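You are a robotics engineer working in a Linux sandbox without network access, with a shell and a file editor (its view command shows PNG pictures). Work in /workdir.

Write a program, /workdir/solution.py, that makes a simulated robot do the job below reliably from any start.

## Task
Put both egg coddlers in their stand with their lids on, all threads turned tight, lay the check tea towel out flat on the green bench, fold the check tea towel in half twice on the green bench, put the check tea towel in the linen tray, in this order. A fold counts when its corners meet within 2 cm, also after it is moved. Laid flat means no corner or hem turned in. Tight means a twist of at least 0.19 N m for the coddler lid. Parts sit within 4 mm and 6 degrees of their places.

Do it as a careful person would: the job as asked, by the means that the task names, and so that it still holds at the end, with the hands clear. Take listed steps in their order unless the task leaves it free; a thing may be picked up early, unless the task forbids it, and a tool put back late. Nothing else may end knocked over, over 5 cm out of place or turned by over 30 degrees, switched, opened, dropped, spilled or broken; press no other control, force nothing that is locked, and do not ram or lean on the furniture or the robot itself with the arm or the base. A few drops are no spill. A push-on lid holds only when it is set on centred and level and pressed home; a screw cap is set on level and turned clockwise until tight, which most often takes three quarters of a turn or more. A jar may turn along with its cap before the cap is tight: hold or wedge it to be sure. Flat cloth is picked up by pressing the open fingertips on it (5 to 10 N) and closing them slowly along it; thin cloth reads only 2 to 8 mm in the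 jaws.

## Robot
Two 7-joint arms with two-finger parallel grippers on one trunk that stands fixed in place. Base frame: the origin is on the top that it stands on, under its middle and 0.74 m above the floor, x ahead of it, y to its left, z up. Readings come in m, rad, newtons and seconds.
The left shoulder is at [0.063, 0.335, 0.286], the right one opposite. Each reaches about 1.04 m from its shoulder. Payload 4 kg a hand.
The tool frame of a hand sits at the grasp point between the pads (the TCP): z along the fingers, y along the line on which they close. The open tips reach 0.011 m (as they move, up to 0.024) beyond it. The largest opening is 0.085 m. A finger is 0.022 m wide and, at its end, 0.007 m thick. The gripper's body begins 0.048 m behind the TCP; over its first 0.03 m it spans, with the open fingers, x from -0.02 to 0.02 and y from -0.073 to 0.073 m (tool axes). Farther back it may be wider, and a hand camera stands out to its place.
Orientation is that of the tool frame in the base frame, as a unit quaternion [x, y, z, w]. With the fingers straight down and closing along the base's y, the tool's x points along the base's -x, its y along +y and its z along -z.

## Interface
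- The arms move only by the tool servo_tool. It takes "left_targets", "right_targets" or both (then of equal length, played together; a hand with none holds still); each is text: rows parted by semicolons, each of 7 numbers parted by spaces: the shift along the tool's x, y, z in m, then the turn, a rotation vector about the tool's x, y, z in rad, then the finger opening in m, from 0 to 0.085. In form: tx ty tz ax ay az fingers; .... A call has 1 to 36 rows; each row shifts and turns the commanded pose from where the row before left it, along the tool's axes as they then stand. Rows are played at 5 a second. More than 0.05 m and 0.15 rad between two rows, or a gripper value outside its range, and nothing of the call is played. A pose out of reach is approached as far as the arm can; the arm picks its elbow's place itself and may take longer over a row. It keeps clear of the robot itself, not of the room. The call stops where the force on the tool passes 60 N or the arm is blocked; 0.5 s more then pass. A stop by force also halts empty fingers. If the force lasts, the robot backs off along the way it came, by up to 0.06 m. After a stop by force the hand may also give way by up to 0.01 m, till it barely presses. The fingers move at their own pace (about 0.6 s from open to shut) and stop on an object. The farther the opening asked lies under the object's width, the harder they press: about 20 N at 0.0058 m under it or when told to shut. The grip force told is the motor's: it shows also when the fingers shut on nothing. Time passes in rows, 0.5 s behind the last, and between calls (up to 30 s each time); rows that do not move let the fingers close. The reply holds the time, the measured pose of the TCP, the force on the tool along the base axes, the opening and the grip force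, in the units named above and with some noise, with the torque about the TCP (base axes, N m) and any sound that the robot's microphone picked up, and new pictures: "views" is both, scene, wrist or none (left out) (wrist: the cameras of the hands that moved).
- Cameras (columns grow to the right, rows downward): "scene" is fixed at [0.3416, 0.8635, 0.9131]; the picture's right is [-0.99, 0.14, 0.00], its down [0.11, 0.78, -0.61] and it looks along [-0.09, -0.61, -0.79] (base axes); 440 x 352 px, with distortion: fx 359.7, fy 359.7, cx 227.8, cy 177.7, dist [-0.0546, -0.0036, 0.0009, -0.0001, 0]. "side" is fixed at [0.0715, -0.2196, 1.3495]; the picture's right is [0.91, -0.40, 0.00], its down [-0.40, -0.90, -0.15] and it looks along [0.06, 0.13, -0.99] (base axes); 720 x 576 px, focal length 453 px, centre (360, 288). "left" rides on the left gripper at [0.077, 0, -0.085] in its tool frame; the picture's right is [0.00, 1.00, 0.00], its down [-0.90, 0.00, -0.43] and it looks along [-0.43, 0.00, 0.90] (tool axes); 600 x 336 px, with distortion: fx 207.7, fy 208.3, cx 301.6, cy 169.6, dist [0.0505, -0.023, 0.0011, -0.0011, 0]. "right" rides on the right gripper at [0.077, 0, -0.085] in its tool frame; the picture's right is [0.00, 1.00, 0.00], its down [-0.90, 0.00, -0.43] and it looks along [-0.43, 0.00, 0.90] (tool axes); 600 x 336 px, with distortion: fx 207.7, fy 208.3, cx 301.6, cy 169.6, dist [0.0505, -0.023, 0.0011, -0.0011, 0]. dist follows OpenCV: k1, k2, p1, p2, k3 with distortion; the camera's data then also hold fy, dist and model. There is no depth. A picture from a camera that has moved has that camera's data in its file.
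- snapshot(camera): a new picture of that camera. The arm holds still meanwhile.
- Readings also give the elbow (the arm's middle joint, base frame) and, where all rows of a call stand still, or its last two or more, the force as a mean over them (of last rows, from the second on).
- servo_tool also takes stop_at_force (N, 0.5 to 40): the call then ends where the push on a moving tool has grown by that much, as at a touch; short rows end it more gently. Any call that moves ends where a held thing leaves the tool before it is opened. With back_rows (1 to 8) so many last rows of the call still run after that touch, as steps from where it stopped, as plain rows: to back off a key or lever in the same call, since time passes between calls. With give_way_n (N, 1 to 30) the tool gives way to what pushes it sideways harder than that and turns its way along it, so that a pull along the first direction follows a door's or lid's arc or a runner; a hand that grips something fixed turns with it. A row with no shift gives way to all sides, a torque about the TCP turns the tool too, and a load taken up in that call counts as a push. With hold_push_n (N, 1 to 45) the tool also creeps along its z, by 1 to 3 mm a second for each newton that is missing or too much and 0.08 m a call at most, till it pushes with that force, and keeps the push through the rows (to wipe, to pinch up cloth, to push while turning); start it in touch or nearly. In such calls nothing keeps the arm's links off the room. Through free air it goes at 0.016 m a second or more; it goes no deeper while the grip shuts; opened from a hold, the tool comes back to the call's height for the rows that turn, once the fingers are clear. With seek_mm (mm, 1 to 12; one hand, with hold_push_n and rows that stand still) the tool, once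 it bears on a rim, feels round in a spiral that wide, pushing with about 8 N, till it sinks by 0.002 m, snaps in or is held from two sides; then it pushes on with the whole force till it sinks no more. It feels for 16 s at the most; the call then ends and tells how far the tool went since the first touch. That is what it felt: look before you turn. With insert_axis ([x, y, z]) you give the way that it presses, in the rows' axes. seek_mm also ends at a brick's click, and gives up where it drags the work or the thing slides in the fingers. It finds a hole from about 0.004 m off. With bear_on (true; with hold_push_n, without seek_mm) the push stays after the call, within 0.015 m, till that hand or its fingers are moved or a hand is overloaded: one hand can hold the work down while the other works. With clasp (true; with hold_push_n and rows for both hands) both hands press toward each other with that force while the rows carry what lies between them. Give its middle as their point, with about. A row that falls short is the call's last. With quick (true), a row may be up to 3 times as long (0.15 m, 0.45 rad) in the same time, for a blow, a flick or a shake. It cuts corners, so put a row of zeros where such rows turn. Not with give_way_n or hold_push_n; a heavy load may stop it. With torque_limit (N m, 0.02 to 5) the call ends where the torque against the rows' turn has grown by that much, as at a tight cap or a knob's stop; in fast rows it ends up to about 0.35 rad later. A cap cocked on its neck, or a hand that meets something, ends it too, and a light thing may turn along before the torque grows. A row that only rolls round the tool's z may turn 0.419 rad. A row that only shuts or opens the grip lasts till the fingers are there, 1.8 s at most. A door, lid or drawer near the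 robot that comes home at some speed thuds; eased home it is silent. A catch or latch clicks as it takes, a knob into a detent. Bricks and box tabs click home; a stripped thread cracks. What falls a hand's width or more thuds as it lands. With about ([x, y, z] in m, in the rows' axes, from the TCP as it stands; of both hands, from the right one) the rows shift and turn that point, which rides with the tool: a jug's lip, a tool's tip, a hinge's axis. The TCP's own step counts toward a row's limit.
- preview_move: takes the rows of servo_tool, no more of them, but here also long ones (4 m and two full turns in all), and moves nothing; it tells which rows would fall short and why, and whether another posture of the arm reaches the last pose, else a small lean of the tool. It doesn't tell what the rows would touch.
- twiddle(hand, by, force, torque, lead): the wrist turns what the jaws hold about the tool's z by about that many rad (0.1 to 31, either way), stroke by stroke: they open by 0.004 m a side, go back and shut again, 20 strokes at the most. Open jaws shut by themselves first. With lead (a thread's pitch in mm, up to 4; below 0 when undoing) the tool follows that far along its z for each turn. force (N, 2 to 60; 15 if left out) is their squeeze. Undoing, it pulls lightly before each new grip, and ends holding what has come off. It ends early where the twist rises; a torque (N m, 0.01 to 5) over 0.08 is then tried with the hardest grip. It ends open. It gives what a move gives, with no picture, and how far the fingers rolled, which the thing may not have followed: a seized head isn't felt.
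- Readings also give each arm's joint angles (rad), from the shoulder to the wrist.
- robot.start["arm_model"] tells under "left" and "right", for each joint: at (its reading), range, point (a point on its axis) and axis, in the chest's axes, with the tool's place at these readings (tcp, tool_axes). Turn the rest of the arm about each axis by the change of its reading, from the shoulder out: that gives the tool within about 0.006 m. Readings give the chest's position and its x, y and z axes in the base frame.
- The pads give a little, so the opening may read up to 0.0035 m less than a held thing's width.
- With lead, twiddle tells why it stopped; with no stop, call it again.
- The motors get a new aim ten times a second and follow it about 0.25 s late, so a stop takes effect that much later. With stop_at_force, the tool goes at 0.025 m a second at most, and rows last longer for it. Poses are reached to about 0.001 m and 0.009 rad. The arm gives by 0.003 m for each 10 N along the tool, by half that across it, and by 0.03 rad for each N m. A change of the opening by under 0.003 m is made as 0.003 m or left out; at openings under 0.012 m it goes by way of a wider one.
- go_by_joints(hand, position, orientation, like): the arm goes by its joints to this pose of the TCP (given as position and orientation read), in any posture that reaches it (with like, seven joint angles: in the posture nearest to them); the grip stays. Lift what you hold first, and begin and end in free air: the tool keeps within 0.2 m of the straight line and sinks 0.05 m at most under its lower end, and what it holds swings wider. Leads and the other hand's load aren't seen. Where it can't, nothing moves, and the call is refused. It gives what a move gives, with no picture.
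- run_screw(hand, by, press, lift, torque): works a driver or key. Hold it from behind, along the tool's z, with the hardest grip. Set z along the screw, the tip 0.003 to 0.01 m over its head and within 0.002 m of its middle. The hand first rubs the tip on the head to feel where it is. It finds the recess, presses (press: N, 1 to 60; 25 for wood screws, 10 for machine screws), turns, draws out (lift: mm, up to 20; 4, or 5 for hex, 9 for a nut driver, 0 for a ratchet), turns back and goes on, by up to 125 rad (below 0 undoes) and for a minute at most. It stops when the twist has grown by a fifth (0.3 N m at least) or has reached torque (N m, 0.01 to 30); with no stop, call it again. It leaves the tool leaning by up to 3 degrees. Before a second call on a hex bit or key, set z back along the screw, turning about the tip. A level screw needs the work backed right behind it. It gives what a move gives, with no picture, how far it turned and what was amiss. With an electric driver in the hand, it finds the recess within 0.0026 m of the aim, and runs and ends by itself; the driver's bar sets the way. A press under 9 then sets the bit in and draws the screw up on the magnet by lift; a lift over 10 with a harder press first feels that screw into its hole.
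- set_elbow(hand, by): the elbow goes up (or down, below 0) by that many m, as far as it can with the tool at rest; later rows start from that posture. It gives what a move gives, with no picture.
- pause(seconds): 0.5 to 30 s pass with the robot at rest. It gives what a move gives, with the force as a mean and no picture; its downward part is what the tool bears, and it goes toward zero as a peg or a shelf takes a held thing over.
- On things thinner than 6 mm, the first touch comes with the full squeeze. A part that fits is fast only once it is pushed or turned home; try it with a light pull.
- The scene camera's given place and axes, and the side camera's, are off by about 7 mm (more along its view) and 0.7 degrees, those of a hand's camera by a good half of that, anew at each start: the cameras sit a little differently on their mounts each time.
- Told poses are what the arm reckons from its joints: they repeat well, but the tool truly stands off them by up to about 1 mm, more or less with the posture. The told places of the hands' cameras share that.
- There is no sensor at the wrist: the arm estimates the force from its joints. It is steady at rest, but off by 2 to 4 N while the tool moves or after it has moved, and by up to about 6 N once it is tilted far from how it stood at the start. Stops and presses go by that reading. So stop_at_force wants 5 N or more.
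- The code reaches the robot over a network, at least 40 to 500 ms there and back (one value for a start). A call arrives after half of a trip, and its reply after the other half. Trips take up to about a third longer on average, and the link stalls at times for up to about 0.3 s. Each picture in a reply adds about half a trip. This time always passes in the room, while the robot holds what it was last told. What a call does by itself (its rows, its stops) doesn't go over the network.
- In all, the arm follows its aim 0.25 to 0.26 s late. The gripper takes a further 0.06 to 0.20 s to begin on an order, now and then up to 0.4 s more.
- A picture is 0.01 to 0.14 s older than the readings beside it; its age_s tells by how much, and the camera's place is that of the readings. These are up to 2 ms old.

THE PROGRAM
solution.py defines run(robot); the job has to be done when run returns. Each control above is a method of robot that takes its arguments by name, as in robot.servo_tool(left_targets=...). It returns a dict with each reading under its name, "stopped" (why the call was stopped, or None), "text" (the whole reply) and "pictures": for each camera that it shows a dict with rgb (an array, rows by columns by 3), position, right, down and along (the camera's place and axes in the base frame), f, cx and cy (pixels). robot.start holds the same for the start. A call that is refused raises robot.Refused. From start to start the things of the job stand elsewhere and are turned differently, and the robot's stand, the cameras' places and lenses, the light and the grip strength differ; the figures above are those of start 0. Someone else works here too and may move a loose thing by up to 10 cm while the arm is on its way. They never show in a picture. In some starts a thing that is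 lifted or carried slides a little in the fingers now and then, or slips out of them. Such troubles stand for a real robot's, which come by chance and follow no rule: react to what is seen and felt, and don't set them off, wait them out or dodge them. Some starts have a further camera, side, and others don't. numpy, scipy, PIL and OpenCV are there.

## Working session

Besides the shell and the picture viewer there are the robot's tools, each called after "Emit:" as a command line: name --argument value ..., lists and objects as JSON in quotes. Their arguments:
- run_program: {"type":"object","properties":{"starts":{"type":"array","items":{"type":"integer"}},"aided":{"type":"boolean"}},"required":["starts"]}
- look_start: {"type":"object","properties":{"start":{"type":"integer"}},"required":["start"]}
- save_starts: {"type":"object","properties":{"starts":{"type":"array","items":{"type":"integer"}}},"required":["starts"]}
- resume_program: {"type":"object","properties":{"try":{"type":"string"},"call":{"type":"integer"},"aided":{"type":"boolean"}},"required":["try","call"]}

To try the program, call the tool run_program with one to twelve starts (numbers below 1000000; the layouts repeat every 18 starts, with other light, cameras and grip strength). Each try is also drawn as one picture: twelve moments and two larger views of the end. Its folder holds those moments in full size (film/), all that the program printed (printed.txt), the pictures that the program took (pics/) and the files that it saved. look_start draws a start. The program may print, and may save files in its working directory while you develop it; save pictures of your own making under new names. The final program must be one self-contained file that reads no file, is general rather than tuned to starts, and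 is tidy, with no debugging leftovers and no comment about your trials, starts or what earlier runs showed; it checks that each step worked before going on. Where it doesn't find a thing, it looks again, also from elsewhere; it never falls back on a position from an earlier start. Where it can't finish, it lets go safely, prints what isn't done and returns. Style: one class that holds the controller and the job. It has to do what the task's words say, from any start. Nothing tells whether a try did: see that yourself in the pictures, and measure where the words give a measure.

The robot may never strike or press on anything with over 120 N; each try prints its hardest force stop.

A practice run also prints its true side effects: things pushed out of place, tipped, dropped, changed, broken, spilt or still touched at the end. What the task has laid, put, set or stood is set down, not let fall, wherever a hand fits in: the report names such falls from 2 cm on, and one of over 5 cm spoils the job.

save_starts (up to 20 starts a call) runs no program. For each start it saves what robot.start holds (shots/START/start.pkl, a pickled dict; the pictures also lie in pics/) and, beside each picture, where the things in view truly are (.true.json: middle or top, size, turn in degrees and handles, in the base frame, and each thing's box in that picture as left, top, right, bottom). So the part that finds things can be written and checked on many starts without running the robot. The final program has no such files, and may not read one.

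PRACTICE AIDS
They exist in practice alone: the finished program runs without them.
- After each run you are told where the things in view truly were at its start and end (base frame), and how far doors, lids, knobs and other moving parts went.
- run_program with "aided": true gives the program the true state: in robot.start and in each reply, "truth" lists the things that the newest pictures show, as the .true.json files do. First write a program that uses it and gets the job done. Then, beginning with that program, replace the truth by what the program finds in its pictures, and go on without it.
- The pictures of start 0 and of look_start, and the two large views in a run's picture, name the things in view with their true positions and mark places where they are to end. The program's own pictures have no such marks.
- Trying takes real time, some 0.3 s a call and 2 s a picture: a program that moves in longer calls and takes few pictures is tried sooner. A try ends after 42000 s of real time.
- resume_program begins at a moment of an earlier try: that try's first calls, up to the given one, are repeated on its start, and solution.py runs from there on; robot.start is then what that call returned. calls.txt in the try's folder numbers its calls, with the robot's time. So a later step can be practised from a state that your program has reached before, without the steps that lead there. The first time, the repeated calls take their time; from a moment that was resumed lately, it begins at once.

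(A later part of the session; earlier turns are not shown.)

```bash
cd /workdir && cat src/20_camera.py src/40_seeing.py
```

```text
    # ------------------------------------------------------------------ cameras

    def look(self, hand):
        """A new picture from this hand's camera."""
        picture = dict(self.call("snapshot", camera=hand)["pictures"][hand])
        picture.update(hand=hand, gaps={side: self.gap(side) for side in HANDS},
                       angles={side: np.array([self.now[side + "_joint angles"]]) for side in HANDS})
        return self.develop(picture)

    def develop(self, picture):
        """Add to a picture where the robot does not hide the view, and its colours against the bench's."""
        rgb = picture["rgb"].astype(np.float32)
        height, width = rgb.shape[:2]
        origin, rays = self.rays(picture, grid(1.5, height, 1.5, width, 4)[..., ::-1])
        balls = [self.arm_balls(side, picture["angles"][side], picture["gaps"][side])[0] for side in HANDS]
        for x, y, radius, top in MAST + tuple((*self.base[side], 0.05, 0.3) for side in HANDS):
            balls.append([(x, y, z, radius + 0.006) for z in np.arange(0.02, min(top, 0.6), radius * 0.8)])
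        balls = np.vstack(balls)
        offsets = balls[:, :3] - origin
        reach = norm(offsets) ** 2 - (balls[:, 3] + 0.003) ** 2
        hidden = (rays @ offsets[reach > 0.001].T > np.sqrt(reach[reach > 0.001])).any(-1)
        hidden = np.uint8(cv2.resize(np.float32(hidden), (width, height)) > 0.2)
        dark = np.uint8(cv2.blur(rgb.max(-1), (3, 3)) < 0.45 * np.percentile(rgb[..., 1], 75))
        hidden = cv2.dilate(hidden | dark & cv2.dilate(hidden, np.ones((41, 41))), np.ones((5, 5))) > 0
        level = np.log(cv2.GaussianBlur(rgb, (0, 0), 0.6) + 8)
        tint = level[..., ::2] - level[..., 1:2]
        clear = tint[~hidden][::5]
        green = np.median(clear[clear @ (0.6, 0.4) < np.percentile(clear @ (0.6, 0.4), 12)], axis=0)
        for _ in range(3):
            green = np.median(clear[norm(clear - green) < 0.09], axis=0)
        tint -= green
        pale, warm = tint @ np.float32([0.6, 0.8]), tint @ np.float32([0.8, -0.6])
        picture.update(seen=np.float32(~hidden), light=level[..., 1], pale=pale, warm=warm,
                       grey=np.clip(pale / 0.2, 0, 1) * np.clip((0.4 - warm) / 0.2, 0, 1),
                       brown=np.clip(warm / 0.7, 0, 1), tan=np.clip((warm - 0.5 * pale) / 0.3, 0, 1))
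        return picture

    def camera(self, picture):
        """The camera's place and axes, with the error of its mount taken out."""
        axes = np.array([picture["right"], picture["down"], picture["along"]]).T
        mount = self.mount[picture["hand"]]
        return picture["position"] + axes @ mount[:3], axes @ Rotation.from_rotvec(mount[3:]).as_matrix()

    def project(self, picture, points):
        """Pixels of points in the base frame; far outside the picture for what it cannot show."""
        origin, axes = self.camera(picture)
        local = (points - origin) @ axes
        x, y = np.moveaxis(local[..., :2] / np.maximum(local[..., 2:], 1e-3), -1, 0)
        k1, k2, p1, p2, k3 = picture.get("dist", [0] * 5)
        r2 = x * x + y * y
        bulge = 1 + r2 * (k1 + r2 * (k2 + r2 * k3))
        u = picture["cx"] + picture["f"] * (x * bulge + 2 * p1 * x * y + p2 * (r2 + 2 * x * x))
        v = picture["cy"] + picture.get("fy", picture["f"]) * (y * bulge + p1 * (r2 + 2 * y * y) + 2 * p2 * x * y)
        return np.where(r2[..., None] < 2.6, np.stack([u, v], -1), -99).astype(np.float32)

    def rays(self, picture, pixels):
        """The camera's place, and the unit directions in which these pixels look."""
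        lens = np.array([[picture["f"], 0, picture["cx"]], [0, picture.get("fy", picture["f"]), picture["cy"]],
                         [0, 0, 1]])
        flat = cv2.undistortPoints(np.float64(pixels).reshape(-1, 1, 2), lens, np.float64(picture.get("dist", [0] * 5)))
        origin, axes = self.camera(picture)
        rays = np.c_[flat[:, 0], np.ones(len(flat))] @ axes.T
        return origin, (rays / norm(rays)[:, None]).reshape(pixels.shape[:-1] + (3,))

    def from_above(self, picture, places, z, *layers):
        """Whether each of a grid of places at height z is in view, and the named layers there."""
        pixels = self.project(picture, np.dstack([places, np.full(places.shape[:2], z)]))
        return [sample(picture["seen"], pixels) > 0.99] + [sample(picture[layer], pixels) for layer in layers]

    def calibrate(self, pictures):
        """Find the error of a hand camera's mount from marks that several of its pictures show."""
        hand, cell, half, play = pictures[0]["hand"], 0.0015, 9, 12
        places = grid(0.1, 0.56, -0.4, 0.6, cell)
        views = [self.from_above(picture, places, 0.012, "light", "warm", "pale") for picture in pictures]
        whole = [cv2.erode(np.uint8(view[0]), np.ones((2 * half + 7,) * 2)) for view in views]
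        views = [np.dstack(view[1:]) for view in views]
        on_bench, tracks = self.inside_bench(places) > 0.02, []
        for first, view in enumerate(views):
            matt = cv2.dilate(np.uint8((view[..., 1] > 0.12) & (view[..., 2] > 0.17) & on_bench), np.ones((9, 9)))
            marks = cv2.goodFeaturesToTrack(view[..., 0].copy(), 60, 0.02, 7, mask=whole[first] & matt, blockSize=5)
            for column, row in np.int32([] if marks is None else marks[:, 0]):
                patch = view[row - half:row + half + 1, column - half:column + half + 1]
                track = np.full((len(views), 2), np.nan)
                for index, other in enumerate(views):
                    reach = half + play
                    if min(row, column) < reach or not whole[index][row, column]:
                        continue
                    window = other[row - reach:row + reach + 1, column - reach:column + reach + 1]
                    match = cv2.matchTemplate(window, patch, cv2.TM_CCOEFF_NORMED)
                    spot, score = summit(match)
                    if score > 0.8:
                        place = np.r_[places[row, column] + (spot - play) * cell, 0.012]
                        track[index] = self.project(pictures[index], place)
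                if np.isfinite(track[:, 0]).sum() > 1:
                    tracks.append(track)
        if len(tracks) < 20:
            raise RuntimeError(f"the {hand} camera shows too few marks to be calibrated")
        found = np.isfinite(tracks)[..., :1]
        tracks = np.where(found, tracks, 100.0)
        spread = np.repeat([0.003, 0.005], 3)

        def misfit(mount):
            self.mount[hand] = mount * spread
            origins, rays = zip(*(self.rays(picture, tracks[:, index]) for index, picture in enumerate(pictures)))
            origins, rays = np.array(origins), np.stack(rays, 1)
            across = (np.eye(3) - rays[..., None] * rays[..., None, :]) * found[..., None]
            points = np.linalg.solve(across.sum(1), (across @ origins[..., None]).sum(1))[:, None, :, 0]
            misses = (across @ (points - origins)[..., None])[..., 0] / norm(points - origins)[..., None]
            misses = misses[found[..., 0]].ravel() / 0.002
            return np.r_[np.sign(misses) * np.sqrt(np.log1p(misses ** 2)), 2 * mount]

        self.mount[hand] = optimize.least_squares(misfit, np.zeros(6)).x * spread

    @staticmethod
    def points(thing):
        return Rotation.from_rotvec([0, 0, thing["yaw"]]).apply(SHAPES[thing["kind"]]) + [*thing["at"], thing["z"]]

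    def contrast(self, picture, thing, state, offset):
        """How sharply the picture changes from thing to bench at each seen point of its outline."""
        pixels = self.project(picture, self.points(dict(thing, at=state[:2], yaw=state[2])))
        if pixels.min() == -99:
            return np.zeros(0)
        hull = cv2.convexHull(pixels)[:, 0]
        hull = np.vstack([hull, hull[:1]])
        along = np.r_[0, np.cumsum(norm(np.diff(hull, axis=0)))]
        rim = np.stack([np.interp(np.arange(72) / 72 * along[-1], along, line) for line in hull.T], -1)
        out = (np.roll(rim, -1, 0) - np.roll(rim, 1, 0))[:, ::-1] * [1, -1]
        sides = np.float32(rim + np.array([-offset, offset])[:, None, None] * out / (norm(out)[:, None] + 1e-9))
        inside, outside = sample(picture[LOOKS[thing["kind"]][0]], sides)
        return (inside - outside)[sample(picture["seen"], sides).min(0) > 0.99]

    def fit(self, thing, pictures, reach=0.006):
        """Move a thing's outline to where it fits the pictures best. Returns how well it does, up to 1."""
        free = 3 if thing["kind"] in ("stand", "tray") else 2
        state = np.r_[thing["at"], thing["yaw"]]
        scale = np.array([1, 1, 12])[:free]

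        def edges(values, offset):
            return np.concatenate([self.contrast(picture, thing, np.r_[values, state[free:]], offset)
                                   for picture in pictures])

        for offset, step in ((4, reach), (1.6, 0.002)):
            simplex = state[:free] + np.vstack([np.zeros(free), step * np.diag(scale)])
            state[:free] = optimize.minimize(lambda values: -np.sum(edges(values, offset)), state[:free],
                                             method="Nelder-Mead",
                                             options=dict(initial_simplex=simplex, xatol=1e-4, fatol=1)).x
        thing.update(at=state[:2].copy(), yaw=state[2])
        found = edges(state[:free], 2.5)
        return found.sum() / max(len(found), 50)

    # ------------------------------------------------------------------ finding things

    def mosaic(self, pictures, places, z, layer):
        """The mean of a layer over the pictures that show each place, and how many do."""
        seen, values = np.array([self.from_above(picture, places, z, layer) for picture in pictures]).swapaxes(0, 1)
        return (seen * values).sum(0) / np.maximum(seen.sum(0), 1), seen.sum(0)

    def measure_bench(self, pictures):
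        places = grid(0.26, 0.7, -0.8, 0.9, CELL)
        pale, count = self.mosaic(pictures, places, 0, "pale")
        bare = (np.hypot(pale, self.mosaic(pictures, places, 0, "warm")[0]) < 0.11) & (count > 0)
        bare = ndimage.binary_opening(bare, np.ones((9, 9)))
        front, ys = places[bare.sum(1) > 60, 0, 0].max() - 0.007, places[0, bare.any(0), 1]
        self.bench = {"back": front - BENCH_DEPTH, "front": front, "right": ys.min() + 0.008, "left": ys.max() - 0.008}

    def inside_bench(self, places):
        """How far these places lie inside the bench's edges."""
        x, y = places[..., 0], places[..., 1]
        return np.min([x - self.bench["back"], self.bench["front"] - x,
                       y - self.bench["right"], self.bench["left"] - y], axis=0)

    def search(self, kind, pictures, most):
        """Up to this many things of a kind that the pictures may show, each with its score."""
        places = grid(-0.3, 0.7, -0.8, 0.9, CELL)
        layer, z = LOOKS[kind]
        evidence = np.float32(self.mosaic(pictures, places, z, layer)[0] * (self.inside_bench(places) > 0.005))
        yaws = np.arange(0, np.pi, np.pi / 24) if kind in ("stand", "tray") else [0.0]
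        half = int(norm(SHAPES[kind][:, :2]).max() / CELL) + 6
        responses = []
        for yaw in yaws:
            inside = np.zeros((2 * half + 1,) * 2, np.uint8)
            outline = self.points(dict(kind=kind, at=(0, 0), z=0, yaw=yaw))[:, 1::-1] / CELL + half
            cv2.fillConvexPoly(inside, cv2.convexHull(np.int32(outline.round())), 1)
            ring = cv2.dilate(inside, np.ones((9, 9))) - cv2.dilate(inside, np.ones((3, 3)))
            responses.append(cv2.filter2D(evidence, -1, inside / inside.sum() - ring / ring.sum()))
        response, best_yaw = np.max(responses, axis=0), np.argmax(responses, axis=0)
        found = []
        while len(found) < most and response.max() > 0.12:
            index = np.unravel_index(np.argmax(response), response.shape)
            response[norm(places - places[index]) < 0.04] = 0
            thing = dict(kind=kind, at=places[index], z=0.0, yaw=yaws[best_yaw[index]])
            if kind in ("jar", "coddler") and any(norm(thing["at"] - well) < 0.02 for well in self.wells()):
                thing["z"] = WELL_FLOOR
            self.fit(thing, pictures)
            thing["score"] = self.likeness(thing, pictures)
            found.append(thing)
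        return found

    def likeness(self, thing, pictures):
        """High where the outline shows nearly all round. A dark middle is a jar's mouth, and no lid."""
        state = np.r_[thing["at"], thing["yaw"]]
        edges = np.concatenate([self.contrast(picture, thing, state, 2.5) for picture in pictures])
        if len(edges) < 20:
            return 0.0
        score = (edges.mean() + np.percentile(edges, 25)) / 2 * min(1, len(edges) / 72)
        if thing["kind"] in ("lid", "coddler"):
            top = body((0.012, BULK[thing["kind"]][0][1]), (0.055, 0)).reshape(2, -1, 3) + [*thing["at"], thing["z"]]
            shades = []
            for picture in pictures:
                pixels = self.project(picture, top)
                if sample(picture["seen"], pixels).mean() > 0.85:
                    shades.append(np.diff(np.median(sample(picture["light"], pixels), axis=1))[0])
            score -= 0.5 * max(0, np.mean(shades or [0]) - 0.3)
        return score

    def cloth_map(self, pictures, places):
        """Where the towel lies: the largest pale patch with red marks on it."""
        pale, warm = (self.mosaic(pictures, places, 0.008, layer)[0] for layer in ("pale", "warm"))
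        patches = ndimage.binary_opening((pale > 0.08) & (warm < pale + 0.12) & (self.inside_bench(places) > 0.005),
                                         iterations=round(0.012 / (places[1, 0, 0] - places[0, 0, 0])))
        return ndimage.binary_fill_holes(largest(patches, (pale > 0.15) & (warm > 0.08)))

    def sort_out(self, pictures):
        """Tell from the pictures where the stand, the tray, the towel and the coddlers' parts are."""
        places = grid(-0.3, 0.7, -0.8, 0.9, CELL)
        cloth = self.cloth_map(pictures, places)
        self.cloth = places[::2, ::2][cloth[::2, ::2]]
        self.things = self.settled + [thing for kind in ("tray", "stand")[:1 if self.settled else 2]
                                      for thing in self.search(kind, pictures, 1) if thing["score"] > 0.15]
        guesses = [thing for kind in ("jar", "lid", "coddler") for thing in self.search(kind, pictures, 7)]
        small = []
        for thing in sorted(guesses, key=lambda thing: -thing["score"]):
            if thing["score"] > 0.18 and all(norm(thing["at"] - one["at"]) > 0.045 for one in small + self.settled):
                small.append(thing)
        self.things += [thing for thing in small if thing["kind"] != "lid"][:2 - len(self.find("coddler"))]
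        self.things += [thing for thing in small if thing["kind"] == "lid"][:len(self.find("jar"))]

    def find(self, kind):
        return [thing for thing in self.things if thing["kind"] == kind]

    def wells(self):
        return [stand["at"] + side * WELL * heading(stand["yaw"]) for stand in self.find("stand") for side in (-1, 1)]

    def all_found(self):
        closed = len(self.find("coddler"))
        return ([len(self.find(kind)) for kind in ("stand", "tray", "jar", "lid")] == [1, 1, 2 - closed, 2 - closed]
                and len(self.cloth) > 0)

    def view_from(self, hand, poses):
        """Pictures from those of the poses that the hand can get to."""
        pictures = []
        for pose in poses:
            if self.travel(hand, np.r_[pose, 0], needed=False):
                pictures.append(self.look(hand))
        return pictures

    def get_ready(self):
        """Bring both arms into their working posture, and calibrate their cameras on the towel."""
        self.overview = []
        for hand in reversed(HANDS):
            self.unwind(hand, self.rest(hand))
            self.overview.append(self.look(hand))
        self.measure_bench(self.overview)
        places = grid(-0.3, 0.7, -0.8, 0.9, CELL)
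        cloth = self.cloth_map(self.overview, places)
        middle = places[cloth].mean(0) if cloth.any() else np.array([0.3, 0.0])
        for hand, first in zip(reversed(HANDS), self.overview):
            outward = bearing(middle - self.base[hand])
            pictures = [first]
            for turn, tilt, aside in ((-1.5, 0.45, 0.03), (0, -0.1, -0.02), (1.5, 0.45, 0.03), (0, 0.7, 0.12)):
                if self.travel(hand, self.viewpoints(middle, 0.2, outward + turn, tilt, aside), needed=False):
                    pictures.append(self.look(hand))
            self.calibrate(pictures)
            if hand == "right":
                self.park(hand)

    @staticmethod
    def viewpoints(place, height, yaw, tilt, short):
        """Poses of about this yaw, best first, whose TCP stays this far short of being above the place."""
        yaws = yaw + np.array([0, 0.3, -0.3, 0.6, -0.6])
        return stance(place - short * heading(yaws), height, yaws, tilt)

    def survey(self):
        """Find everything on the bench, from more and more sides till nothing is missing."""
        self.park("right")
        pictures = [self.look("right")]
        for poses in SURVEY:
            pictures += self.view_from("left", poses)
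            self.measure_bench(pictures + self.overview)
            self.sort_out(pictures)
            if self.all_found():
                return
        raise RuntimeError("some of the things cannot be found")

    def hide(self, picture, things):
        """Count the parts of a picture that show the floor, or these things, as unseen."""
        height, width = picture["seen"].shape
        origin, rays = self.rays(picture, grid(1.5, height, 1.5, width, 4)[..., ::-1])
        inside = self.inside_bench(origin + origin[2] * rays / np.maximum(-rays[..., 2:], 0.01))
        picture["seen"] *= cv2.resize(inside, (width, height)) > -0.006
        hidden = np.zeros((height, width), np.uint8)
        for thing in things:
            hull = cv2.convexHull(self.project(picture, self.points(thing)))
            if hull.min() > -99:
                cv2.fillConvexPoly(hidden, np.int32(hull), 1)
        picture["seen"] *= 1 - cv2.dilate(hidden, np.ones((7, 7)))

    def locate(self, thing, picture, held=None):
        """Sharpen a thing's place from a close picture. It has to be where it was thought to be."""
        self.hide(picture, [other for other in self.things + [held] if other and other["kind"] in BULK
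                            and norm(other["at"] - thing["at"]) > 0.02 and not (self.taken and other is self.taken[0])])
        seen = dict(thing)
        if self.fit(seen, [picture]) < 0.15 or norm(seen["at"] - thing["at"]) > 0.012:
            self.settled = [] if thing["kind"] == "stand" else self.settled
            raise RuntimeError(f"the {thing['kind']} is not where it was")
        thing.update(seen)

    # ------------------------------------------------------------------ seeing the towel

    def map_towel(self, pictures, z=0.002):
        """Map where the towel lies, and how red it is there."""
        places = grid(0.0, self.bench["front"], -0.7, 0.7, FINE)
        views = np.array([self.from_above(picture, places, z, "pale", "warm") for picture in pictures])
        ranges = np.array([norm(places - picture["position"][:2]) for picture in pictures]) - views[:, 0]
        seen, pale, warm = np.take_along_axis(views * views[:, :1], ranges.argmin(0)[None, None], 0)[0]
        red = (warm > 0.3) & (pale > 0.6 * warm)
        cloth = ndimage.binary_closing((pale > 0.085) & ((warm < 0.5 * pale + 0.17) | red), iterations=2)
        solid = ndimage.binary_opening(cloth & (self.inside_bench(places) > 0.003), np.ones((7, 7)))
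        solid = ndimage.binary_dilation(largest(solid, (pale > 0.12) & (warm > 0.04)), iterations=6, mask=cloth)
        self.towel = dict(origin=places[0, 0], cloth=np.float32(ndimage.binary_fill_holes(solid)),
                          warm=np.float32(warm), seen=np.float32(seen))
        self.cloth = places[::4, ::4][self.towel["cloth"][::4, ::4] > 0]

    def towel_at(self, layer, places):
        cells = np.moveaxis(places - self.towel["origin"], -1, 0) / FINE
        return ndimage.map_coordinates(self.towel[layer], cells, order=1)

    def extent(self, places, direction, most=0.05):
        """How far the cloth goes on from these places."""
        line = places[..., None, :] + np.arange(0, most, 0.001)[:, None] * direction[..., None, :]
        return 0.001 * np.cumprod(self.towel_at("cloth", line) > 0.5, -1).sum(-1)

    def dots(self):
        """The red crossings of the pattern."""
        warm = self.towel["warm"]
        xx, xy, yy = (ndimage.gaussian_filter(warm, 1.8, order) for order in ((2, 0), (1, 1), (0, 2)))
        peak = (-(xx + yy) / 2 - np.hypot((xx - yy) / 2, xy)) * self.towel["cloth"]
        cells = np.argwhere((peak == ndimage.maximum_filter(peak, 9)) & (peak > max(0.3 * peak.max(), 0.004)))
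        cells = [cell - 1 + summit(peak[cell[0] - 1:cell[0] + 2, cell[1] - 1:cell[1] + 2])[0]
                 for cell in cells if cell.min() > 0]
        return self.towel["origin"] + FINE * np.reshape(cells, (-1, 2))

    def rim(self):
        """Points 4 mm apart round the towel, with the cloth on their left."""
        contours = cv2.findContours(np.uint8(self.towel["cloth"]), cv2.RETR_EXTERNAL, cv2.CHAIN_APPROX_NONE)[0]
        rim = self.towel["origin"] + FINE * max(contours, key=cv2.contourArea)[:, 0, ::-1]
        rim = ndimage.gaussian_filter1d(rim, 1, axis=0, mode="wrap")
        along = np.cumsum(norm(rim - np.roll(rim, 1, 0)))
        return np.stack([np.interp(np.arange(0, along[-1], 0.004), along, line, period=along[-1]) for line in rim.T], -1)

    def hems(self):
        """Nearly straight pieces of the rim that run along the pattern: their points, and which ends are corners."""
        xx, xy, yy = (ndimage.gaussian_filter(self.towel["warm"], 1.5, order) for order in ((2, 0), (1, 1), (0, 2)))
        inner = ndimage.binary_erosion(self.towel["cloth"], iterations=4)
        self.towel["weave"] = ndimage.gaussian_filter(inner * (xx - yy + 2j * xy) ** 2, 7)
        rim = self.rim()
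        count, onward = len(rim), unit(np.roll(rim, -3, 0) - np.roll(rim, 3, 0))
        weave = np.angle(self.towel_at("weave", rim + 0.012 * leftward(onward)))
        beyond = rim - 0.005 * leftward(onward)
        good = ((abs(wrap(4 * bearing(onward) - weave)) < 0.75) & (self.inside_bench(beyond) > 0.002)
                & (self.towel_at("seen", beyond) > 0.5) & (self.extent(rim + 0.004 * leftward(onward), leftward(onward)) > 0.03))
        steps = np.arange(1, min(count // 2, 125))
        ends = (np.arange(count)[:, None] + steps) % count
        chords = rim[ends] - rim[:, None]
        firm = ndimage.binary_opening(np.tile(good, 3), np.ones(6))[count:-count]
        poor = 0.004 * np.cumsum(~firm[ends], 1)
        fits = (firm[:, None] & firm[ends] & (0.004 * steps < 1.03 * norm(chords) + 0.012) & (poor < 0.3 * norm(chords))
                & ((unit(chords) * onward[:, None]).sum(-1) > 0.955) & ((unit(chords) * onward[ends]).sum(-1) > 0.955))
        scores, hems = np.where(fits, norm(chords) - 0.5 * poor, 0), []
        while scores.max() > 0.1:
            first, step = np.unravel_index(np.argmax(scores), scores.shape)
            piece = (first + np.arange(step + 2)) % count
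            corners = []
            for end, sense in ((piece[0], -1), (piece[-1], 1)):
                side = (end + sense * np.arange(7, 13)) % count
                corners.append(good[side].mean() > 0.6 and sense * (onward[side] @ leftward(onward[end])).mean() > 0.9)
            hems.append((rim[piece], corners))
            scores[np.isin(np.arange(count), piece)] = 0
            scores[np.cumsum(np.isin(ends, piece), 1) > 0] = 0
        return hems

    def outline(self):
        """Corners of the four straight sides that fit the towel, and how far its edge strays from them.

        They run from the near right corner to the far right, the far left and the near left one.
        """
        rim = self.rim()
        turn = wrap(4 * np.radians(cv2.minAreaRect(np.float32(1000 * rim))[2])) / 4
        normals, offsets = [], []
        for outward in heading(turn + np.pi / 2 * np.arange(-2, 2)):
            along, out = rim @ leftward(outward), rim @ outward
            side = (out > out.max() - 0.03) & (along > along.min() + 0.03) & (along < along.max() - 0.03)
            slope, offset = np.polyfit(along[side], out[side], 1) if side.sum() > 5 else (0, out.max())
            normals.append(outward - slope * leftward(outward))
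            offsets.append(offset + FINE / 2)
        normals, offsets = np.array(normals), np.array(offsets)
        corners = np.array([np.linalg.solve(normals[[i, i - 3]], offsets[[i, i - 3]]) for i in range(4)])
        stray = max(abs((rim @ normals.T - offsets).max(1)).max(), norm(rim[:, None] - corners).min(0).max())
        return corners, stray
```

```bash
cd /workdir && cat src/45_cloth.py src/50_towel.py
```

```text
    # ------------------------------------------------------------------ handling cloth with two hands

    def together(self, ways, step=0.03, **options):
        """Move the hands through their poses in step with each other, starting and ending gently."""
        for _ in range(4):
            rows = self.paced(ways, step, ease=True)
            stopped = self.play(rows, **options)
            if not stopped or "held thing" not in stopped:
                break
            done = np.argmin(sum(norm(path[:, :3] - self.pose(hand)[:3]) for hand, path in rows.items()))
            ways = {hand: path[done:] for hand, path in rows.items()}
        if stopped and not options:
            raise RuntimeError(f"the hands were held up: {stopped}")

    def shared_room(self, paths, gap, skip=(), angles=None):
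        """The least room for each pair of paths that the hands follow at the same time."""
        angles = angles or dict.fromkeys(HANDS)
        courses = {hand: self.follow(hand, paths[hand], angles[hand])[0] for hand in HANDS}
        return np.min([self.slack(hand, paths[hand], gap, skip, angles[hand], courses[other])
                       for hand, other in (HANDS, HANDS[::-1])], axis=0)

    def fly_both(self, goals, grip):
        """Take both empty hands through the air to their goals at once. False if no free way is found."""
        for count in (1, 40, 40):
            paths = {hand: self.routes(hand, self.pose(hand), np.tile(goals[hand], (count, 1)), 0.14, True)
                     for hand in HANDS}
            room = self.shared_room(paths, grip)
            best = np.argmax(np.minimum(room, 0.008))
            if room[best] > 0:
                self.play(self.paced({hand: paths[hand][best] for hand in HANDS}), dict.fromkeys(HANDS, grip))
                return all(norm(self.pose(hand)[:3] - goals[hand][:3]) < 0.012 for hand in HANDS)
        return False

    def travel_both(self, goals, grip):
        """Bring both hands to their goals, if need be by way of a fresh posture."""
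        if all(norm(self.pose(hand)[:3] - goals[hand][:3]) < 0.003 for hand in HANDS) and self.grip["left"] == grip:
            return
        for hand in HANDS:
            self.lift_elbow(hand, 0.05)
        if not self.fly_both(goals, grip):
            aside = {hand: self.rest(hand) for hand in HANDS}
            for hand in HANDS:
                aside[hand][3] = np.clip(self.twist(hand, self.pose(hand)), -2, 2)
            if not self.fly_both(aside, grip):
                self.play(self.paced({hand: at_height(self.pose(hand), max(self.pose(hand)[2], 0.2)) for hand in HANDS}))
            for hand in HANDS:
                ready = self.rest(hand)
                ready[3] = np.clip(self.twist(hand, goals[hand]), -2.4, 2.4)
                self.unwind(hand, ready)
            if not self.fly_both(goals, grip):
                raise RuntimeError("the hands find no free way")

    def lean(self, hand, tips, partner):
        """Poses that put the fingertips at these, leaning as little as it takes to give the wrist room."""
        leans = grid(-0.7, 0.71, -0.7, 0.71, 0.05).reshape(-1, 2)
        poses = np.repeat(tips[:, None], len(leans), 1)
        poses[..., 4:] = leans
        along = tool_axes(poses)[..., 2]
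        poses[..., :3] -= TIP * along
        poses[..., 2] += abs(np.sin(leans)) @ (0.011, 0.007)
        wrists = poses[..., :3] - TO_WRIST * along
        out = norm(wrists[..., :2] - self.base[hand])
        lacks = (0.26 - out, np.hypot(out, wrists[..., 2] - SHOULDER) - 0.7, 0.17 - norm(wrists[..., :2]),
                 (0.17 - norm(wrists[..., :2] - partner[:, None])) / 2)
        strains = np.maximum(lacks, 0).sum(0) + norm(leans * (0.08, 0.1)) + 10 * abs(leans[:, 1]) * (tips[:, 2:3] == 0)
        picks = [np.argmin(strains[0])]
        for strain in strains[1:]:
            picks.append(np.argmin(strain + 0.15 * norm(leans - leans[picks[-1]]) ** 2))
        return poses[np.arange(len(poses)), picks]

    def share_of(self, hand, stations, swivel):
        """A hand's path, four poses from station to station, while it is turned by swivel against the pair.

        A station is (x, y, z, turn, apart) of the middle between the fingertips; at turn 0 the hands are abreast.
        """
        stations = np.c_[stations, np.broadcast_to(swivel, len(stations))]
        states = np.vstack([stations[0], blend(stations[:-1], stations[1:], 4).reshape(-1, 6)])
        aside = np.sign(self.base[hand][1]) * states[:, 4:5] / 2 * leftward(heading(states[:, 3]))
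        tips = stance(states[:, :2] + aside, states[:, 2], states[:, 3] + states[:, 5])
        return self.lean(hand, tips, states[:, :2] - aside)

    @staticmethod
    def station(places, z=0.0):
        """The station of fingertips at these two places (left, right)."""
        line = places[0] - places[1]
        return np.r_[places.mean(0), z, wrap(bearing(line) - np.pi / 2), norm(line)]

    def plan_pair(self, places, closings, stations, skip=(), rise=(0, 0, 0.06)):
        """Paths that lift two pinches (left, right) to the first station, such that the others can follow."""
        first = self.station(places)
        lift = np.array([first, first + np.r_[rise, 0, 0], stations[0]])
        ups, downs = {}, {}
        for hand, closing, flips in zip(HANDS, closings, ([0, 0, 1, 1], [0, 1, 0, 1])):
            swivels = bearing(closing) - first[3] + np.array([0.5, -0.5]) * np.pi
            squared = swivels - wrap(4 * swivels) / 4
            ups[hand] = np.array([self.share_of(hand, lift, (a, a, b)) for a, b in zip(swivels, squared)])[flips]
            downs[hand] = np.array([self.share_of(hand, stations, b) for b in squared])[flips]
        room, twist = np.inf, 0
        for paths in (ups, downs):
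            angles = {hand: np.array([self.elbow_up(hand, path[0]) for path in paths[hand]]) for hand in HANDS}
            room = np.minimum(room, self.shared_room(paths, 0.02, skip, angles))
            twist += sum(abs(self.twist(hand, paths[hand])).max(1) for hand in HANDS)
        best = np.argmax(np.minimum(room, 0.012) - 0.0005 * twist * (room > 0.004))
        self.note("room %s twist %s" % (room, twist))
        return {hand: ups[hand][best] for hand in HANDS} if room[best] > 0 else None

    def pinching(self):
        return all(self.gap(hand) > 0.0012 for hand in HANDS)

    def apart(self):
        """The distance between the fingertips of the two hands."""
        left, right = (self.pose(hand)[:3] + TIP * tool_axes(self.pose(hand))[:, 2] for hand in HANDS)
        return norm(left - right)

    def press_along(self, rows, gaps, push, height=0.0):
        """Set the fingertips down, at this height, and keep them pressed on through the rows."""
        self.travel_both({hand: raised(path[0], 0.055) for hand, path in rows.items()}, gaps[0])
        for hand in HANDS:
            self.lift_elbow(hand, 0.02)
        self.together({hand: raised(path[0], height + 0.001) for hand, path in rows.items()}, 0.025)
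        self.play({hand: raised(path, self.pose(hand)[2] - path[0, 2]) for hand, path in rows.items()},
                  dict.fromkeys(HANDS, gaps), hold_push_n=push)
        self.note("pressed")

    def pinch(self, paths, inward=np.zeros(2), width=0.035, step=0.0):
        """Take the cloth at the start of the paths.

        Tips that both stand on the cloth gather its top layer. To scoop up all layers at an edge, one tip
        waits on the cloth while the other, lower by step, comes inward along the bench.
        """
        gaps = width * (1 - np.clip(np.arange(-5, 11) / 8, 0, 1))
        rolls = np.minimum(step / (gaps + 0.007), 0.2)
        rows = {}
        for hand, path in paths.items():
            rows[hand] = path[0] - stance(np.outer(gaps / 2 + TIP * rolls, inward))
            rows[hand][:, 5] = rolls * (leftward(heading(path[0, 3])) @ inward)
        self.press_along(rows, gaps, 13, step / 2)

    def lift_off(self):
        self.play(self.paced({hand: raised(self.pose(hand), 0.09) for hand in HANDS}, 0.02))

    def release(self):
        poses = {hand: np.tile(self.pose(hand), (4, 1)) for hand in HANDS}
        self.play(poses, dict.fromkeys(HANDS, [0.008, 0.016, 0.024, 0.024]))
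        self.lift_off()

    def stretch(self):
        """Move the hands apart till the cloth that hangs between them is taut."""
        more = (LONG - 0.032 - self.apart()) / 2
        if more > 0.004:
            self.together({hand: self.pose(hand) + stance((0, side * more)) for hand, side in zip(HANDS, (1, -1))},
                          0.008, stop_at_force=7)

    def hang(self, paths, scoop=(), stretch=False):
        """Pinch the cloth and lift it along the paths. If a hand loses it, it is put back, and this is False."""
        self.pinch(paths, *scoop)
        done = 1
        while self.pinching() and done < 9:
            self.together({hand: path[done:done + 4] for hand, path in paths.items()}, 0.03 if done > 1 else 0.02)
            done += 4
        if stretch and self.pinching():
            self.stretch()
        self.misses = 0 if self.pinching() else self.misses + 1
        if self.misses:
            self.together({hand: raised(path[done - 1::-1], 0.004) for hand, path in paths.items()})
            self.release()
        return not self.misses

    def lay(self, stations):
        """Carry the hanging cloth through the stations and let go of it."""
        for hand in HANDS:
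            self.lift_elbow(hand, 0.02)
        self.together({hand: self.share_of(hand, stations, self.pose(hand)[3] - stations[0, 3]) for hand in HANDS})
        self.note("laid")
        self.release()

    def drag(self, places, goals):
        """Slide a single layer over the bench with closed fingertips. False if that is out of reach."""
        stations = np.array([self.station(pair, 0.001) for pair in blend(places, goals, 2).swapaxes(0, 1)])
        stations = np.vstack([self.station(places, 0.001), stations])
        for swivel in (0, -np.pi / 2, np.pi / 2):
            paths = {hand: self.share_of(hand, stations, side * swivel)[None] for hand, side in zip(HANDS, (1, -1))}
            angles = {hand: self.elbow_up(hand, path[0, 0])[None] for hand, path in paths.items()}
            if self.shared_room(paths, 0, (), angles)[0] > 0:
                pace = np.clip(np.arange(-4, 10), 0, 8)
                self.press_along({hand: path[0, pace] for hand, path in paths.items()}, np.zeros(len(pace)), 8)
                self.lift_off()
                return True
        return False

    # ------------------------------------------------------------------ the tray

    def view(self, height=0.43):
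        """Pictures from both hands above the work, with the towel mapped from them."""
        middle = np.clip(self.lane, -0.06, 0.06)
        x = 0.31 if height > 0.35 else max(0.31, self.bench["front"] - 0.2)
        self.travel_both({hand: stance((x, middle + side * 0.14), height, 0, 0.17)
                          for hand, side in zip(HANDS, (1, -1))}, 0.042)
        pictures = [self.look(hand) for hand in HANDS]
        for picture in pictures:
            self.hide(picture, self.settled)
        self.map_towel(pictures)
        return pictures

    def see_tray(self):
        for height in (0.43, 0.3):
            for tray in sorted(self.search("tray", self.view(height), 3), key=lambda tray: -tray["score"]):
                if tray["score"] > 0.15:
                    self.things = self.settled + [tray]
                    return tray
        raise RuntimeError("the tray cannot be found")

    def plan_slide(self, tray, at, turn):
        """The route to a grip on the tray's wall, and the path on which the hand then slides it."""
        states = np.vstack([np.r_[tray["at"], 0], np.r_[(tray["at"] + at) / 2, turn / 2], np.r_[at, turn]])
        states[1, 0] = max(states[1, 0], min(states[:, 0].max(), 0.29))
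        states = np.vstack([states[0], blend(states[:-1], states[1:], 4).reshape(-1, 3)])
        yaws = tray["yaw"] + states[:, 2]
        for tilt in (0, -0.25, 0.25, -0.5, 0.5):
            slides = []
            for quarter in range(4):
                out = heading(yaws + quarter * np.pi / 2)
                wall = states[:, :2] + (TRAY[quarter % 2] - 0.0035) * out
                for flip in (-1, 1):
                    slides.append(stance(wall, 0.015 + 0.011 * abs(np.sin(tilt)), bearing(flip * leftward(out)), tilt))
            slides = np.array(slides)
            slides[..., 3] = np.unwrap(slides[..., 3])
            slides[..., :3] -= TIP * tool_axes(slides)[..., 2]
            there = self.routes("right", self.pose("right"), slides[:, 0], 0.14)
            slides[..., 3] += there[:, -1, 3:4] - slides[:, :1, 3]
            room = self.slack("right", np.hstack([there, slides]), 0.03, (tray,))
            merit = 0.02 + 0.005 * (np.arange(8) // 2 % 2) - 0.006 * abs(self.twist("right", slides)).max(1)
            best = np.argmax(np.minimum(room, 0.012) + (room > 0.005) * merit)
            if room[best] > 0.002:
                return there[best], slides[best]
        return None

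    def slide_tray(self, at, yaw, play=0.012):
        """Slide the tray along the bench by its wall, till it is seen to stand at this place."""
        for _ in range(5):
            tray = self.see_tray()
            turn = wrap(2 * (yaw - tray["yaw"])) / 2
            if norm(tray["at"] - at) < play and abs(turn) < 7 * play:
                return tray
            self.park("left")
            plan = self.planned("right", lambda: self.plan_slide(tray, at, turn))
            if plan is None:
                raise RuntimeError("no grip on the tray is in reach")
            route, slide = plan
            self.go("right", np.vstack([route[:-5], raised(slide[0], 0.035)]), grip=0.03)
            if not self.move("right", slide[0], step=0.012, stop_at_force=12) and self.fingers("right", 0) > 0.003:
                self.note("tray", "right")
                self.tray_home = self.tray_home or dict(tray)
                self.together({"right": slide}, 0.02)
            self.fingers("right", 0.022)
            self.move("right", raised(self.pose("right"), 0.07))
        raise RuntimeError("the tray does not go where it should")

    def beside_stand(self, ys, wide, deep):
        """How far a strip of this size along the front edge, at each of these ys, stays from the stand."""
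        posts = np.array([cylinder for thing in self.settled for cylinder in self.cylinders(thing)])
        aside = np.maximum(abs(posts[:, 1] - ys[:, None]) - wide / 2, 0)
        return (np.hypot(np.maximum(self.bench["front"] - deep - posts[:, 0], 0), aside) - posts[:, 2]).min(1)

    def clear_lane(self):
        """Choose the strip along the front edge on which the towel is spread, and get the tray out of it."""
        lanes, right = np.arange(-0.25, 0.15, 0.005), self.bench["right"]
        beside = lanes - LONG / 2 - 0.03 - TRAY[1]
        room = np.minimum(self.beside_stand(lanes, LONG, SHORT + 0.015), (beside - right - 0.03) / 2)
        best = np.argmax(np.minimum(room, 0.02) - 0.05 * abs(lanes))
        self.lane = lanes[best]
        if self.points(self.see_tray())[:, 1].max() > self.lane - LONG / 2 - 0.025:
            y = np.clip(right + 0.09, beside[best] - 0.03, beside[best])
            self.slide_tray(np.array([self.bench["front"] - 0.15, y]), 0, 0.02)

    # ------------------------------------------------------------------ the towel

    def middle(self, wide, deep):
        """The y nearest to the robot's middle for a strip of this size between the tray and the stand."""
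        ys = np.linspace(self.lane - max(LONG - wide, 0) / 2, max(self.lane, 0), 50)
        return ys[np.argmax(np.minimum(self.beside_stand(ys, wide, deep), 0.02) - 0.05 * abs(ys))]

    def over_edge(self, length, apart, end, y):
        """Stations that let cloth of this length hang, then draw it in over the bench's front edge."""
        front, high = self.bench["front"], length + 0.025
        return np.array([(x, y, z, 0, apart) for x, z in (
            (front - 0.15, high), (front + 0.045, high - 0.01), (front + 0.06, high / 2), (front + 0.045, 0.073),
            (front - 0.02, 0.048), (end + 0.03, 0.028), (end, 0.02), (end, 0.005))])

    def draw_in(self, apart):
        """Stations that lay the towel out behind an edge that is held this far apart."""
        front, length = self.bench["front"], (SHORT if apart > SHORT else LONG) - BITE
        wide = max(apart + 0.03, SHORT)
        for end in np.linspace(max(front - 0.02 - length, 0.18), front - SHORT + 0.02, 6):
            y = self.middle(wide, front - end + BITE)
            if y > self.lane - 0.01 and self.beside_stand(np.array([y]), wide, front - end + BITE)[0] > 0.01:
                break
        return self.over_edge(length, apart, end, y)

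    def lay_away(self, apart):
        """Stations that lay the towel out away from the robot, till the held hem hangs over the front edge."""
        start = max(self.bench["front"] - 0.335, 0.18)
        return np.array([(start + ahead, self.lane, z, 0, apart) for ahead, z in (
            (0, 0.31), (0.1, 0.26), (0.22, 0.17), (0.305, 0.075), (0.365, 0.04), (0.37, 0.01))])

    def draw_out(self, places, closings, way):
        """Hang the towel from two places, stretch it and lay it that way. False if they are out of reach."""
        paths = self.plan_pair(places, closings, way(norm(places[0] - places[1])))
        if paths and self.hang(paths, stretch=True):
            self.lay(way(self.apart() - 0.003))
        return bool(paths)

    def shake_out(self):
        """Draw out a towel that shows no hem by two places far apart, rather on its free far side."""
        depth = ndimage.distance_transform_edt(self.towel["cloth"]) * FINE
        ring = self.towel["origin"] + FINE * np.argwhere(abs(depth - min(0.028, depth.max() / 2)) < FINE)
        ring = ring[np.min([norm(ring - base) for base in self.base.values()], 0) > 0.22]
        ways = heading(self.chance.uniform(-1.2, 1.2, (12, 1)) + np.array([1, -1]) * self.chance.uniform(1, np.pi / 2))
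        pairs = ring[np.argmax(ways @ ring.T, -1)] if len(ring) else []
        for places in sorted(pairs, key=lambda pair: -norm(pair[0] - pair[1])):
            line = places[0] - places[1]
            if norm(line) > 0.1 and self.draw_out(places, [leftward(unit(line))] * 2, self.draw_in):
                return
        raise RuntimeError("no grip on the towel is in reach")

    def hem_grips(self, hem, corners):
        """Where to pinch a hem near its two ends, and the ways into the cloth there."""
        places, inwards = [], []
        for piece, corner, sense in zip((hem[9::-1], hem[-10:]), corners, (-1, 1)):
            onward = unit(piece[-2] - piece[0])
            inward = sense * leftward(onward)
            place = piece[-3] + (BITE - 0.001) * inward
            beyond = self.extent(place - 0.01 * inward, onward) - 0.018 if corner else 0
            places.append(place + (beyond - self.misses % 3 * (0.006 if corner else 0.02)) * onward)
            inwards.append(inward)
        return np.array(places), np.array(inwards)

    @staticmethod
    def whole(hem, corners):
        """Whether this is one of the long hems, from corner to corner."""
        return all(corners) and norm(hem[0] - hem[-1]) > LONG - 0.055

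    def lay_by_hem(self, hem, corners):
        """Draw the towel out by a hem. False if that is out of reach.

        A hem that is drawn in ends up rolled. So a whole long one is laid away, to hang free over the edge.
        """
        places, inwards = self.hem_grips(hem, corners)
        facing = abs(self.station(places)[3])
        return (facing > 1.1 and self.whole(hem, corners) and self.draw_out(places[::-1], inwards[::-1], self.lay_away)
                or facing < 2 and self.draw_out(places, inwards, self.draw_in)
                or facing > 1.1 and self.draw_out(places[::-1], inwards[::-1], self.draw_in))

    def promise(self, candidate):
        """How much drawing the towel out by this hem is likely to help. The near one was held last."""
        hem, corners = candidate
        _, _, _, facing, length = self.station(hem[[0, -1]])
        return (length + 0.02 * sum(corners) + 0.1 * self.whole(hem, corners) - 0.12 * (abs(facing) < 0.5)
                + 0.02 * (abs(facing) < 2) + self.chance.uniform(0, 0.03 + 0.03 * self.misses))

    def pull_in(self):
        """Pull a towel that lies flat, but hangs over the front edge, onto the bench. False if it does not."""
        corners = self.outline()[0]
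        near, front = corners[[3, 0]], self.bench["front"]
        along = unit(near[0] - near[1])
        if (corners[1:3, 0].min() < front - 0.01 or near[:, 0].min() < front - SHORT - 0.005 or along[1] < 0.96
                or abs(norm(near[0] - near[1]) - LONG) > 0.03):
            return False
        for inset in (0.03, 0.05, 0.08):
            places = near + np.outer((-inset, inset), along) - 0.03 * leftward(along)
            goals = np.array([(front - SHORT + 0.015, self.lane + side * (LONG / 2 - inset + 0.002)) for side in (1, -1)])
            if self.drag(places, goals):
                return True
        return False

    def measures(self, wide, deep, play):
        """Whether the towel lies as a clean rectangle of this size along y and x."""
        corners, stray = self.outline()
        sides = norm(corners - np.roll(corners, -1, 0)) - (deep, wide, deep, wide)
        self.note("sides %s stray %.4f" % (sides, stray))
        return stray < 0.012 and abs(sides - 0.003).max() < play

    def spread_towel(self):
        for _ in range(25):
            self.view()
            if len(self.cloth) == 0:
                raise RuntimeError("the towel cannot be found")
            if self.measures(LONG, SHORT, 0.013):
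                return
            hems = sorted((hem for hem in self.hems() if len(hem[0]) > 42), key=self.promise, reverse=True)
            if not self.pull_in() and not any(self.lay_by_hem(*hem) for hem in hems):
                self.shake_out()
        raise RuntimeError("the towel does not come to lie flat")

    def fold_once(self):
        """Lift the flat towel by its middle line, and draw it in so that one half trails on the other."""
        corners = self.outline()[0]
        ends = (corners[[0, 1]] + corners[[3, 2]]) / 2
        along = unit(ends[1] - ends[0])
        places = ends + np.outer((1, -1), (0.022 + 0.005 * self.misses) * along)
        stations = self.over_edge(LONG / 2, norm(places[1] - places[0]), self.bench["front"] - 0.02 - LONG / 2,
                                  self.middle(SHORT + 0.03, LONG / 2 + 0.04))
        for order in (-1, 1) if ends[0, 1] > -0.02 else (1, -1):
            if paths := self.plan_pair(places[::order], [leftward(along)] * 2, stations):
                if self.hang(paths):
                    self.lay(stations)
                return
        raise RuntimeError("the towel's middle is out of reach")

    def side_grips(self, ends, inset):
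        """Two places this far inside one side of the towel, near its ends, and the way inward."""
        along = unit(ends[1] - ends[0])
        return ends + np.outer((1, -1), 0.021 * along) + inset * leftward(along), leftward(along)

    def fold_again(self):
        """Scoop up the right side of the doubled towel, and turn it over onto the left side."""
        corners = self.outline()[0]
        places, inward = self.side_grips(corners[[0, 1]], 0.029)
        goals = self.side_grips(corners[[3, 2]], -0.019)[0]
        for order in (1, -1):
            stations = np.array([self.station((places + share * (goals - places))[::order], z) for share, z in (
                (0.3, 0.075), (0.5, 0.085), (0.8, 0.055), (0.97, 0.025), (1, 0.012))])
            if paths := self.plan_pair(places[::order], [inward] * 2, stations, rise=np.r_[0.018 * inward, 0.035]):
                if self.hang(paths, (inward, 0.028 + RUN_UP, 0.003)):
                    self.lay(stations)
                return
        raise RuntimeError("the side of the towel is out of reach")

    def fold(self, way, before, after):
        """Fold the towel that way, from one size to the other. A grip that misses is tried again."""
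        for _ in range(4):
            way()
            self.view(0.28)
            if self.measures(*after, 0.012):
                return
            if not self.measures(*before, 0.013):
                break
        raise RuntimeError("a fold came out badly")

    def stow(self):
        """Bring the tray beside the folded towel, and draw the towel in over its rim by the last fold."""
        edge = self.outline()[0][:2]
        tray = self.slide_tray(edge.mean(0) - (0, TRAY[1] + 0.045), 0)
        self.view(0.28)
        places, inward = self.side_grips(self.outline()[0][:2], 0.042)
        across = heading(wrap(2 * tray["yaw"]) / 2 + np.pi / 2)
        pair = tray["at"] + np.outer((1, -1), leftward(across)) * norm(places[0] - places[1]) / 2
        for order in (1, -1):
            stations = np.array([self.station(pair[::order] + aside * across, z) for aside, z in (
                (0.13, 0.075), (0.05, 0.065), (0, 0.043), (-0.03, 0.025), (-0.04, 0.014))])
            if paths := self.plan_pair(places[::order], [inward] * 2, stations, (tray,), np.r_[-0.01 * inward, 0.04]):
                if self.hang(paths, (inward, 0.04 + RUN_UP, 0.005)):
                    self.lay(stations)
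                self.view(0.28)
                return
        raise RuntimeError("the folded towel is out of reach")

    def do_towel(self):
        self.clear_lane()
        self.spread_towel()
        self.fold(self.fold_once, (LONG, SHORT), (SHORT, LONG / 2))
        self.fold(self.fold_again, (SHORT, LONG / 2), (SHORT / 2, LONG / 2))
        self.stow()
        self.slide_tray(self.tray_home["at"], self.tray_home["yaw"])
```

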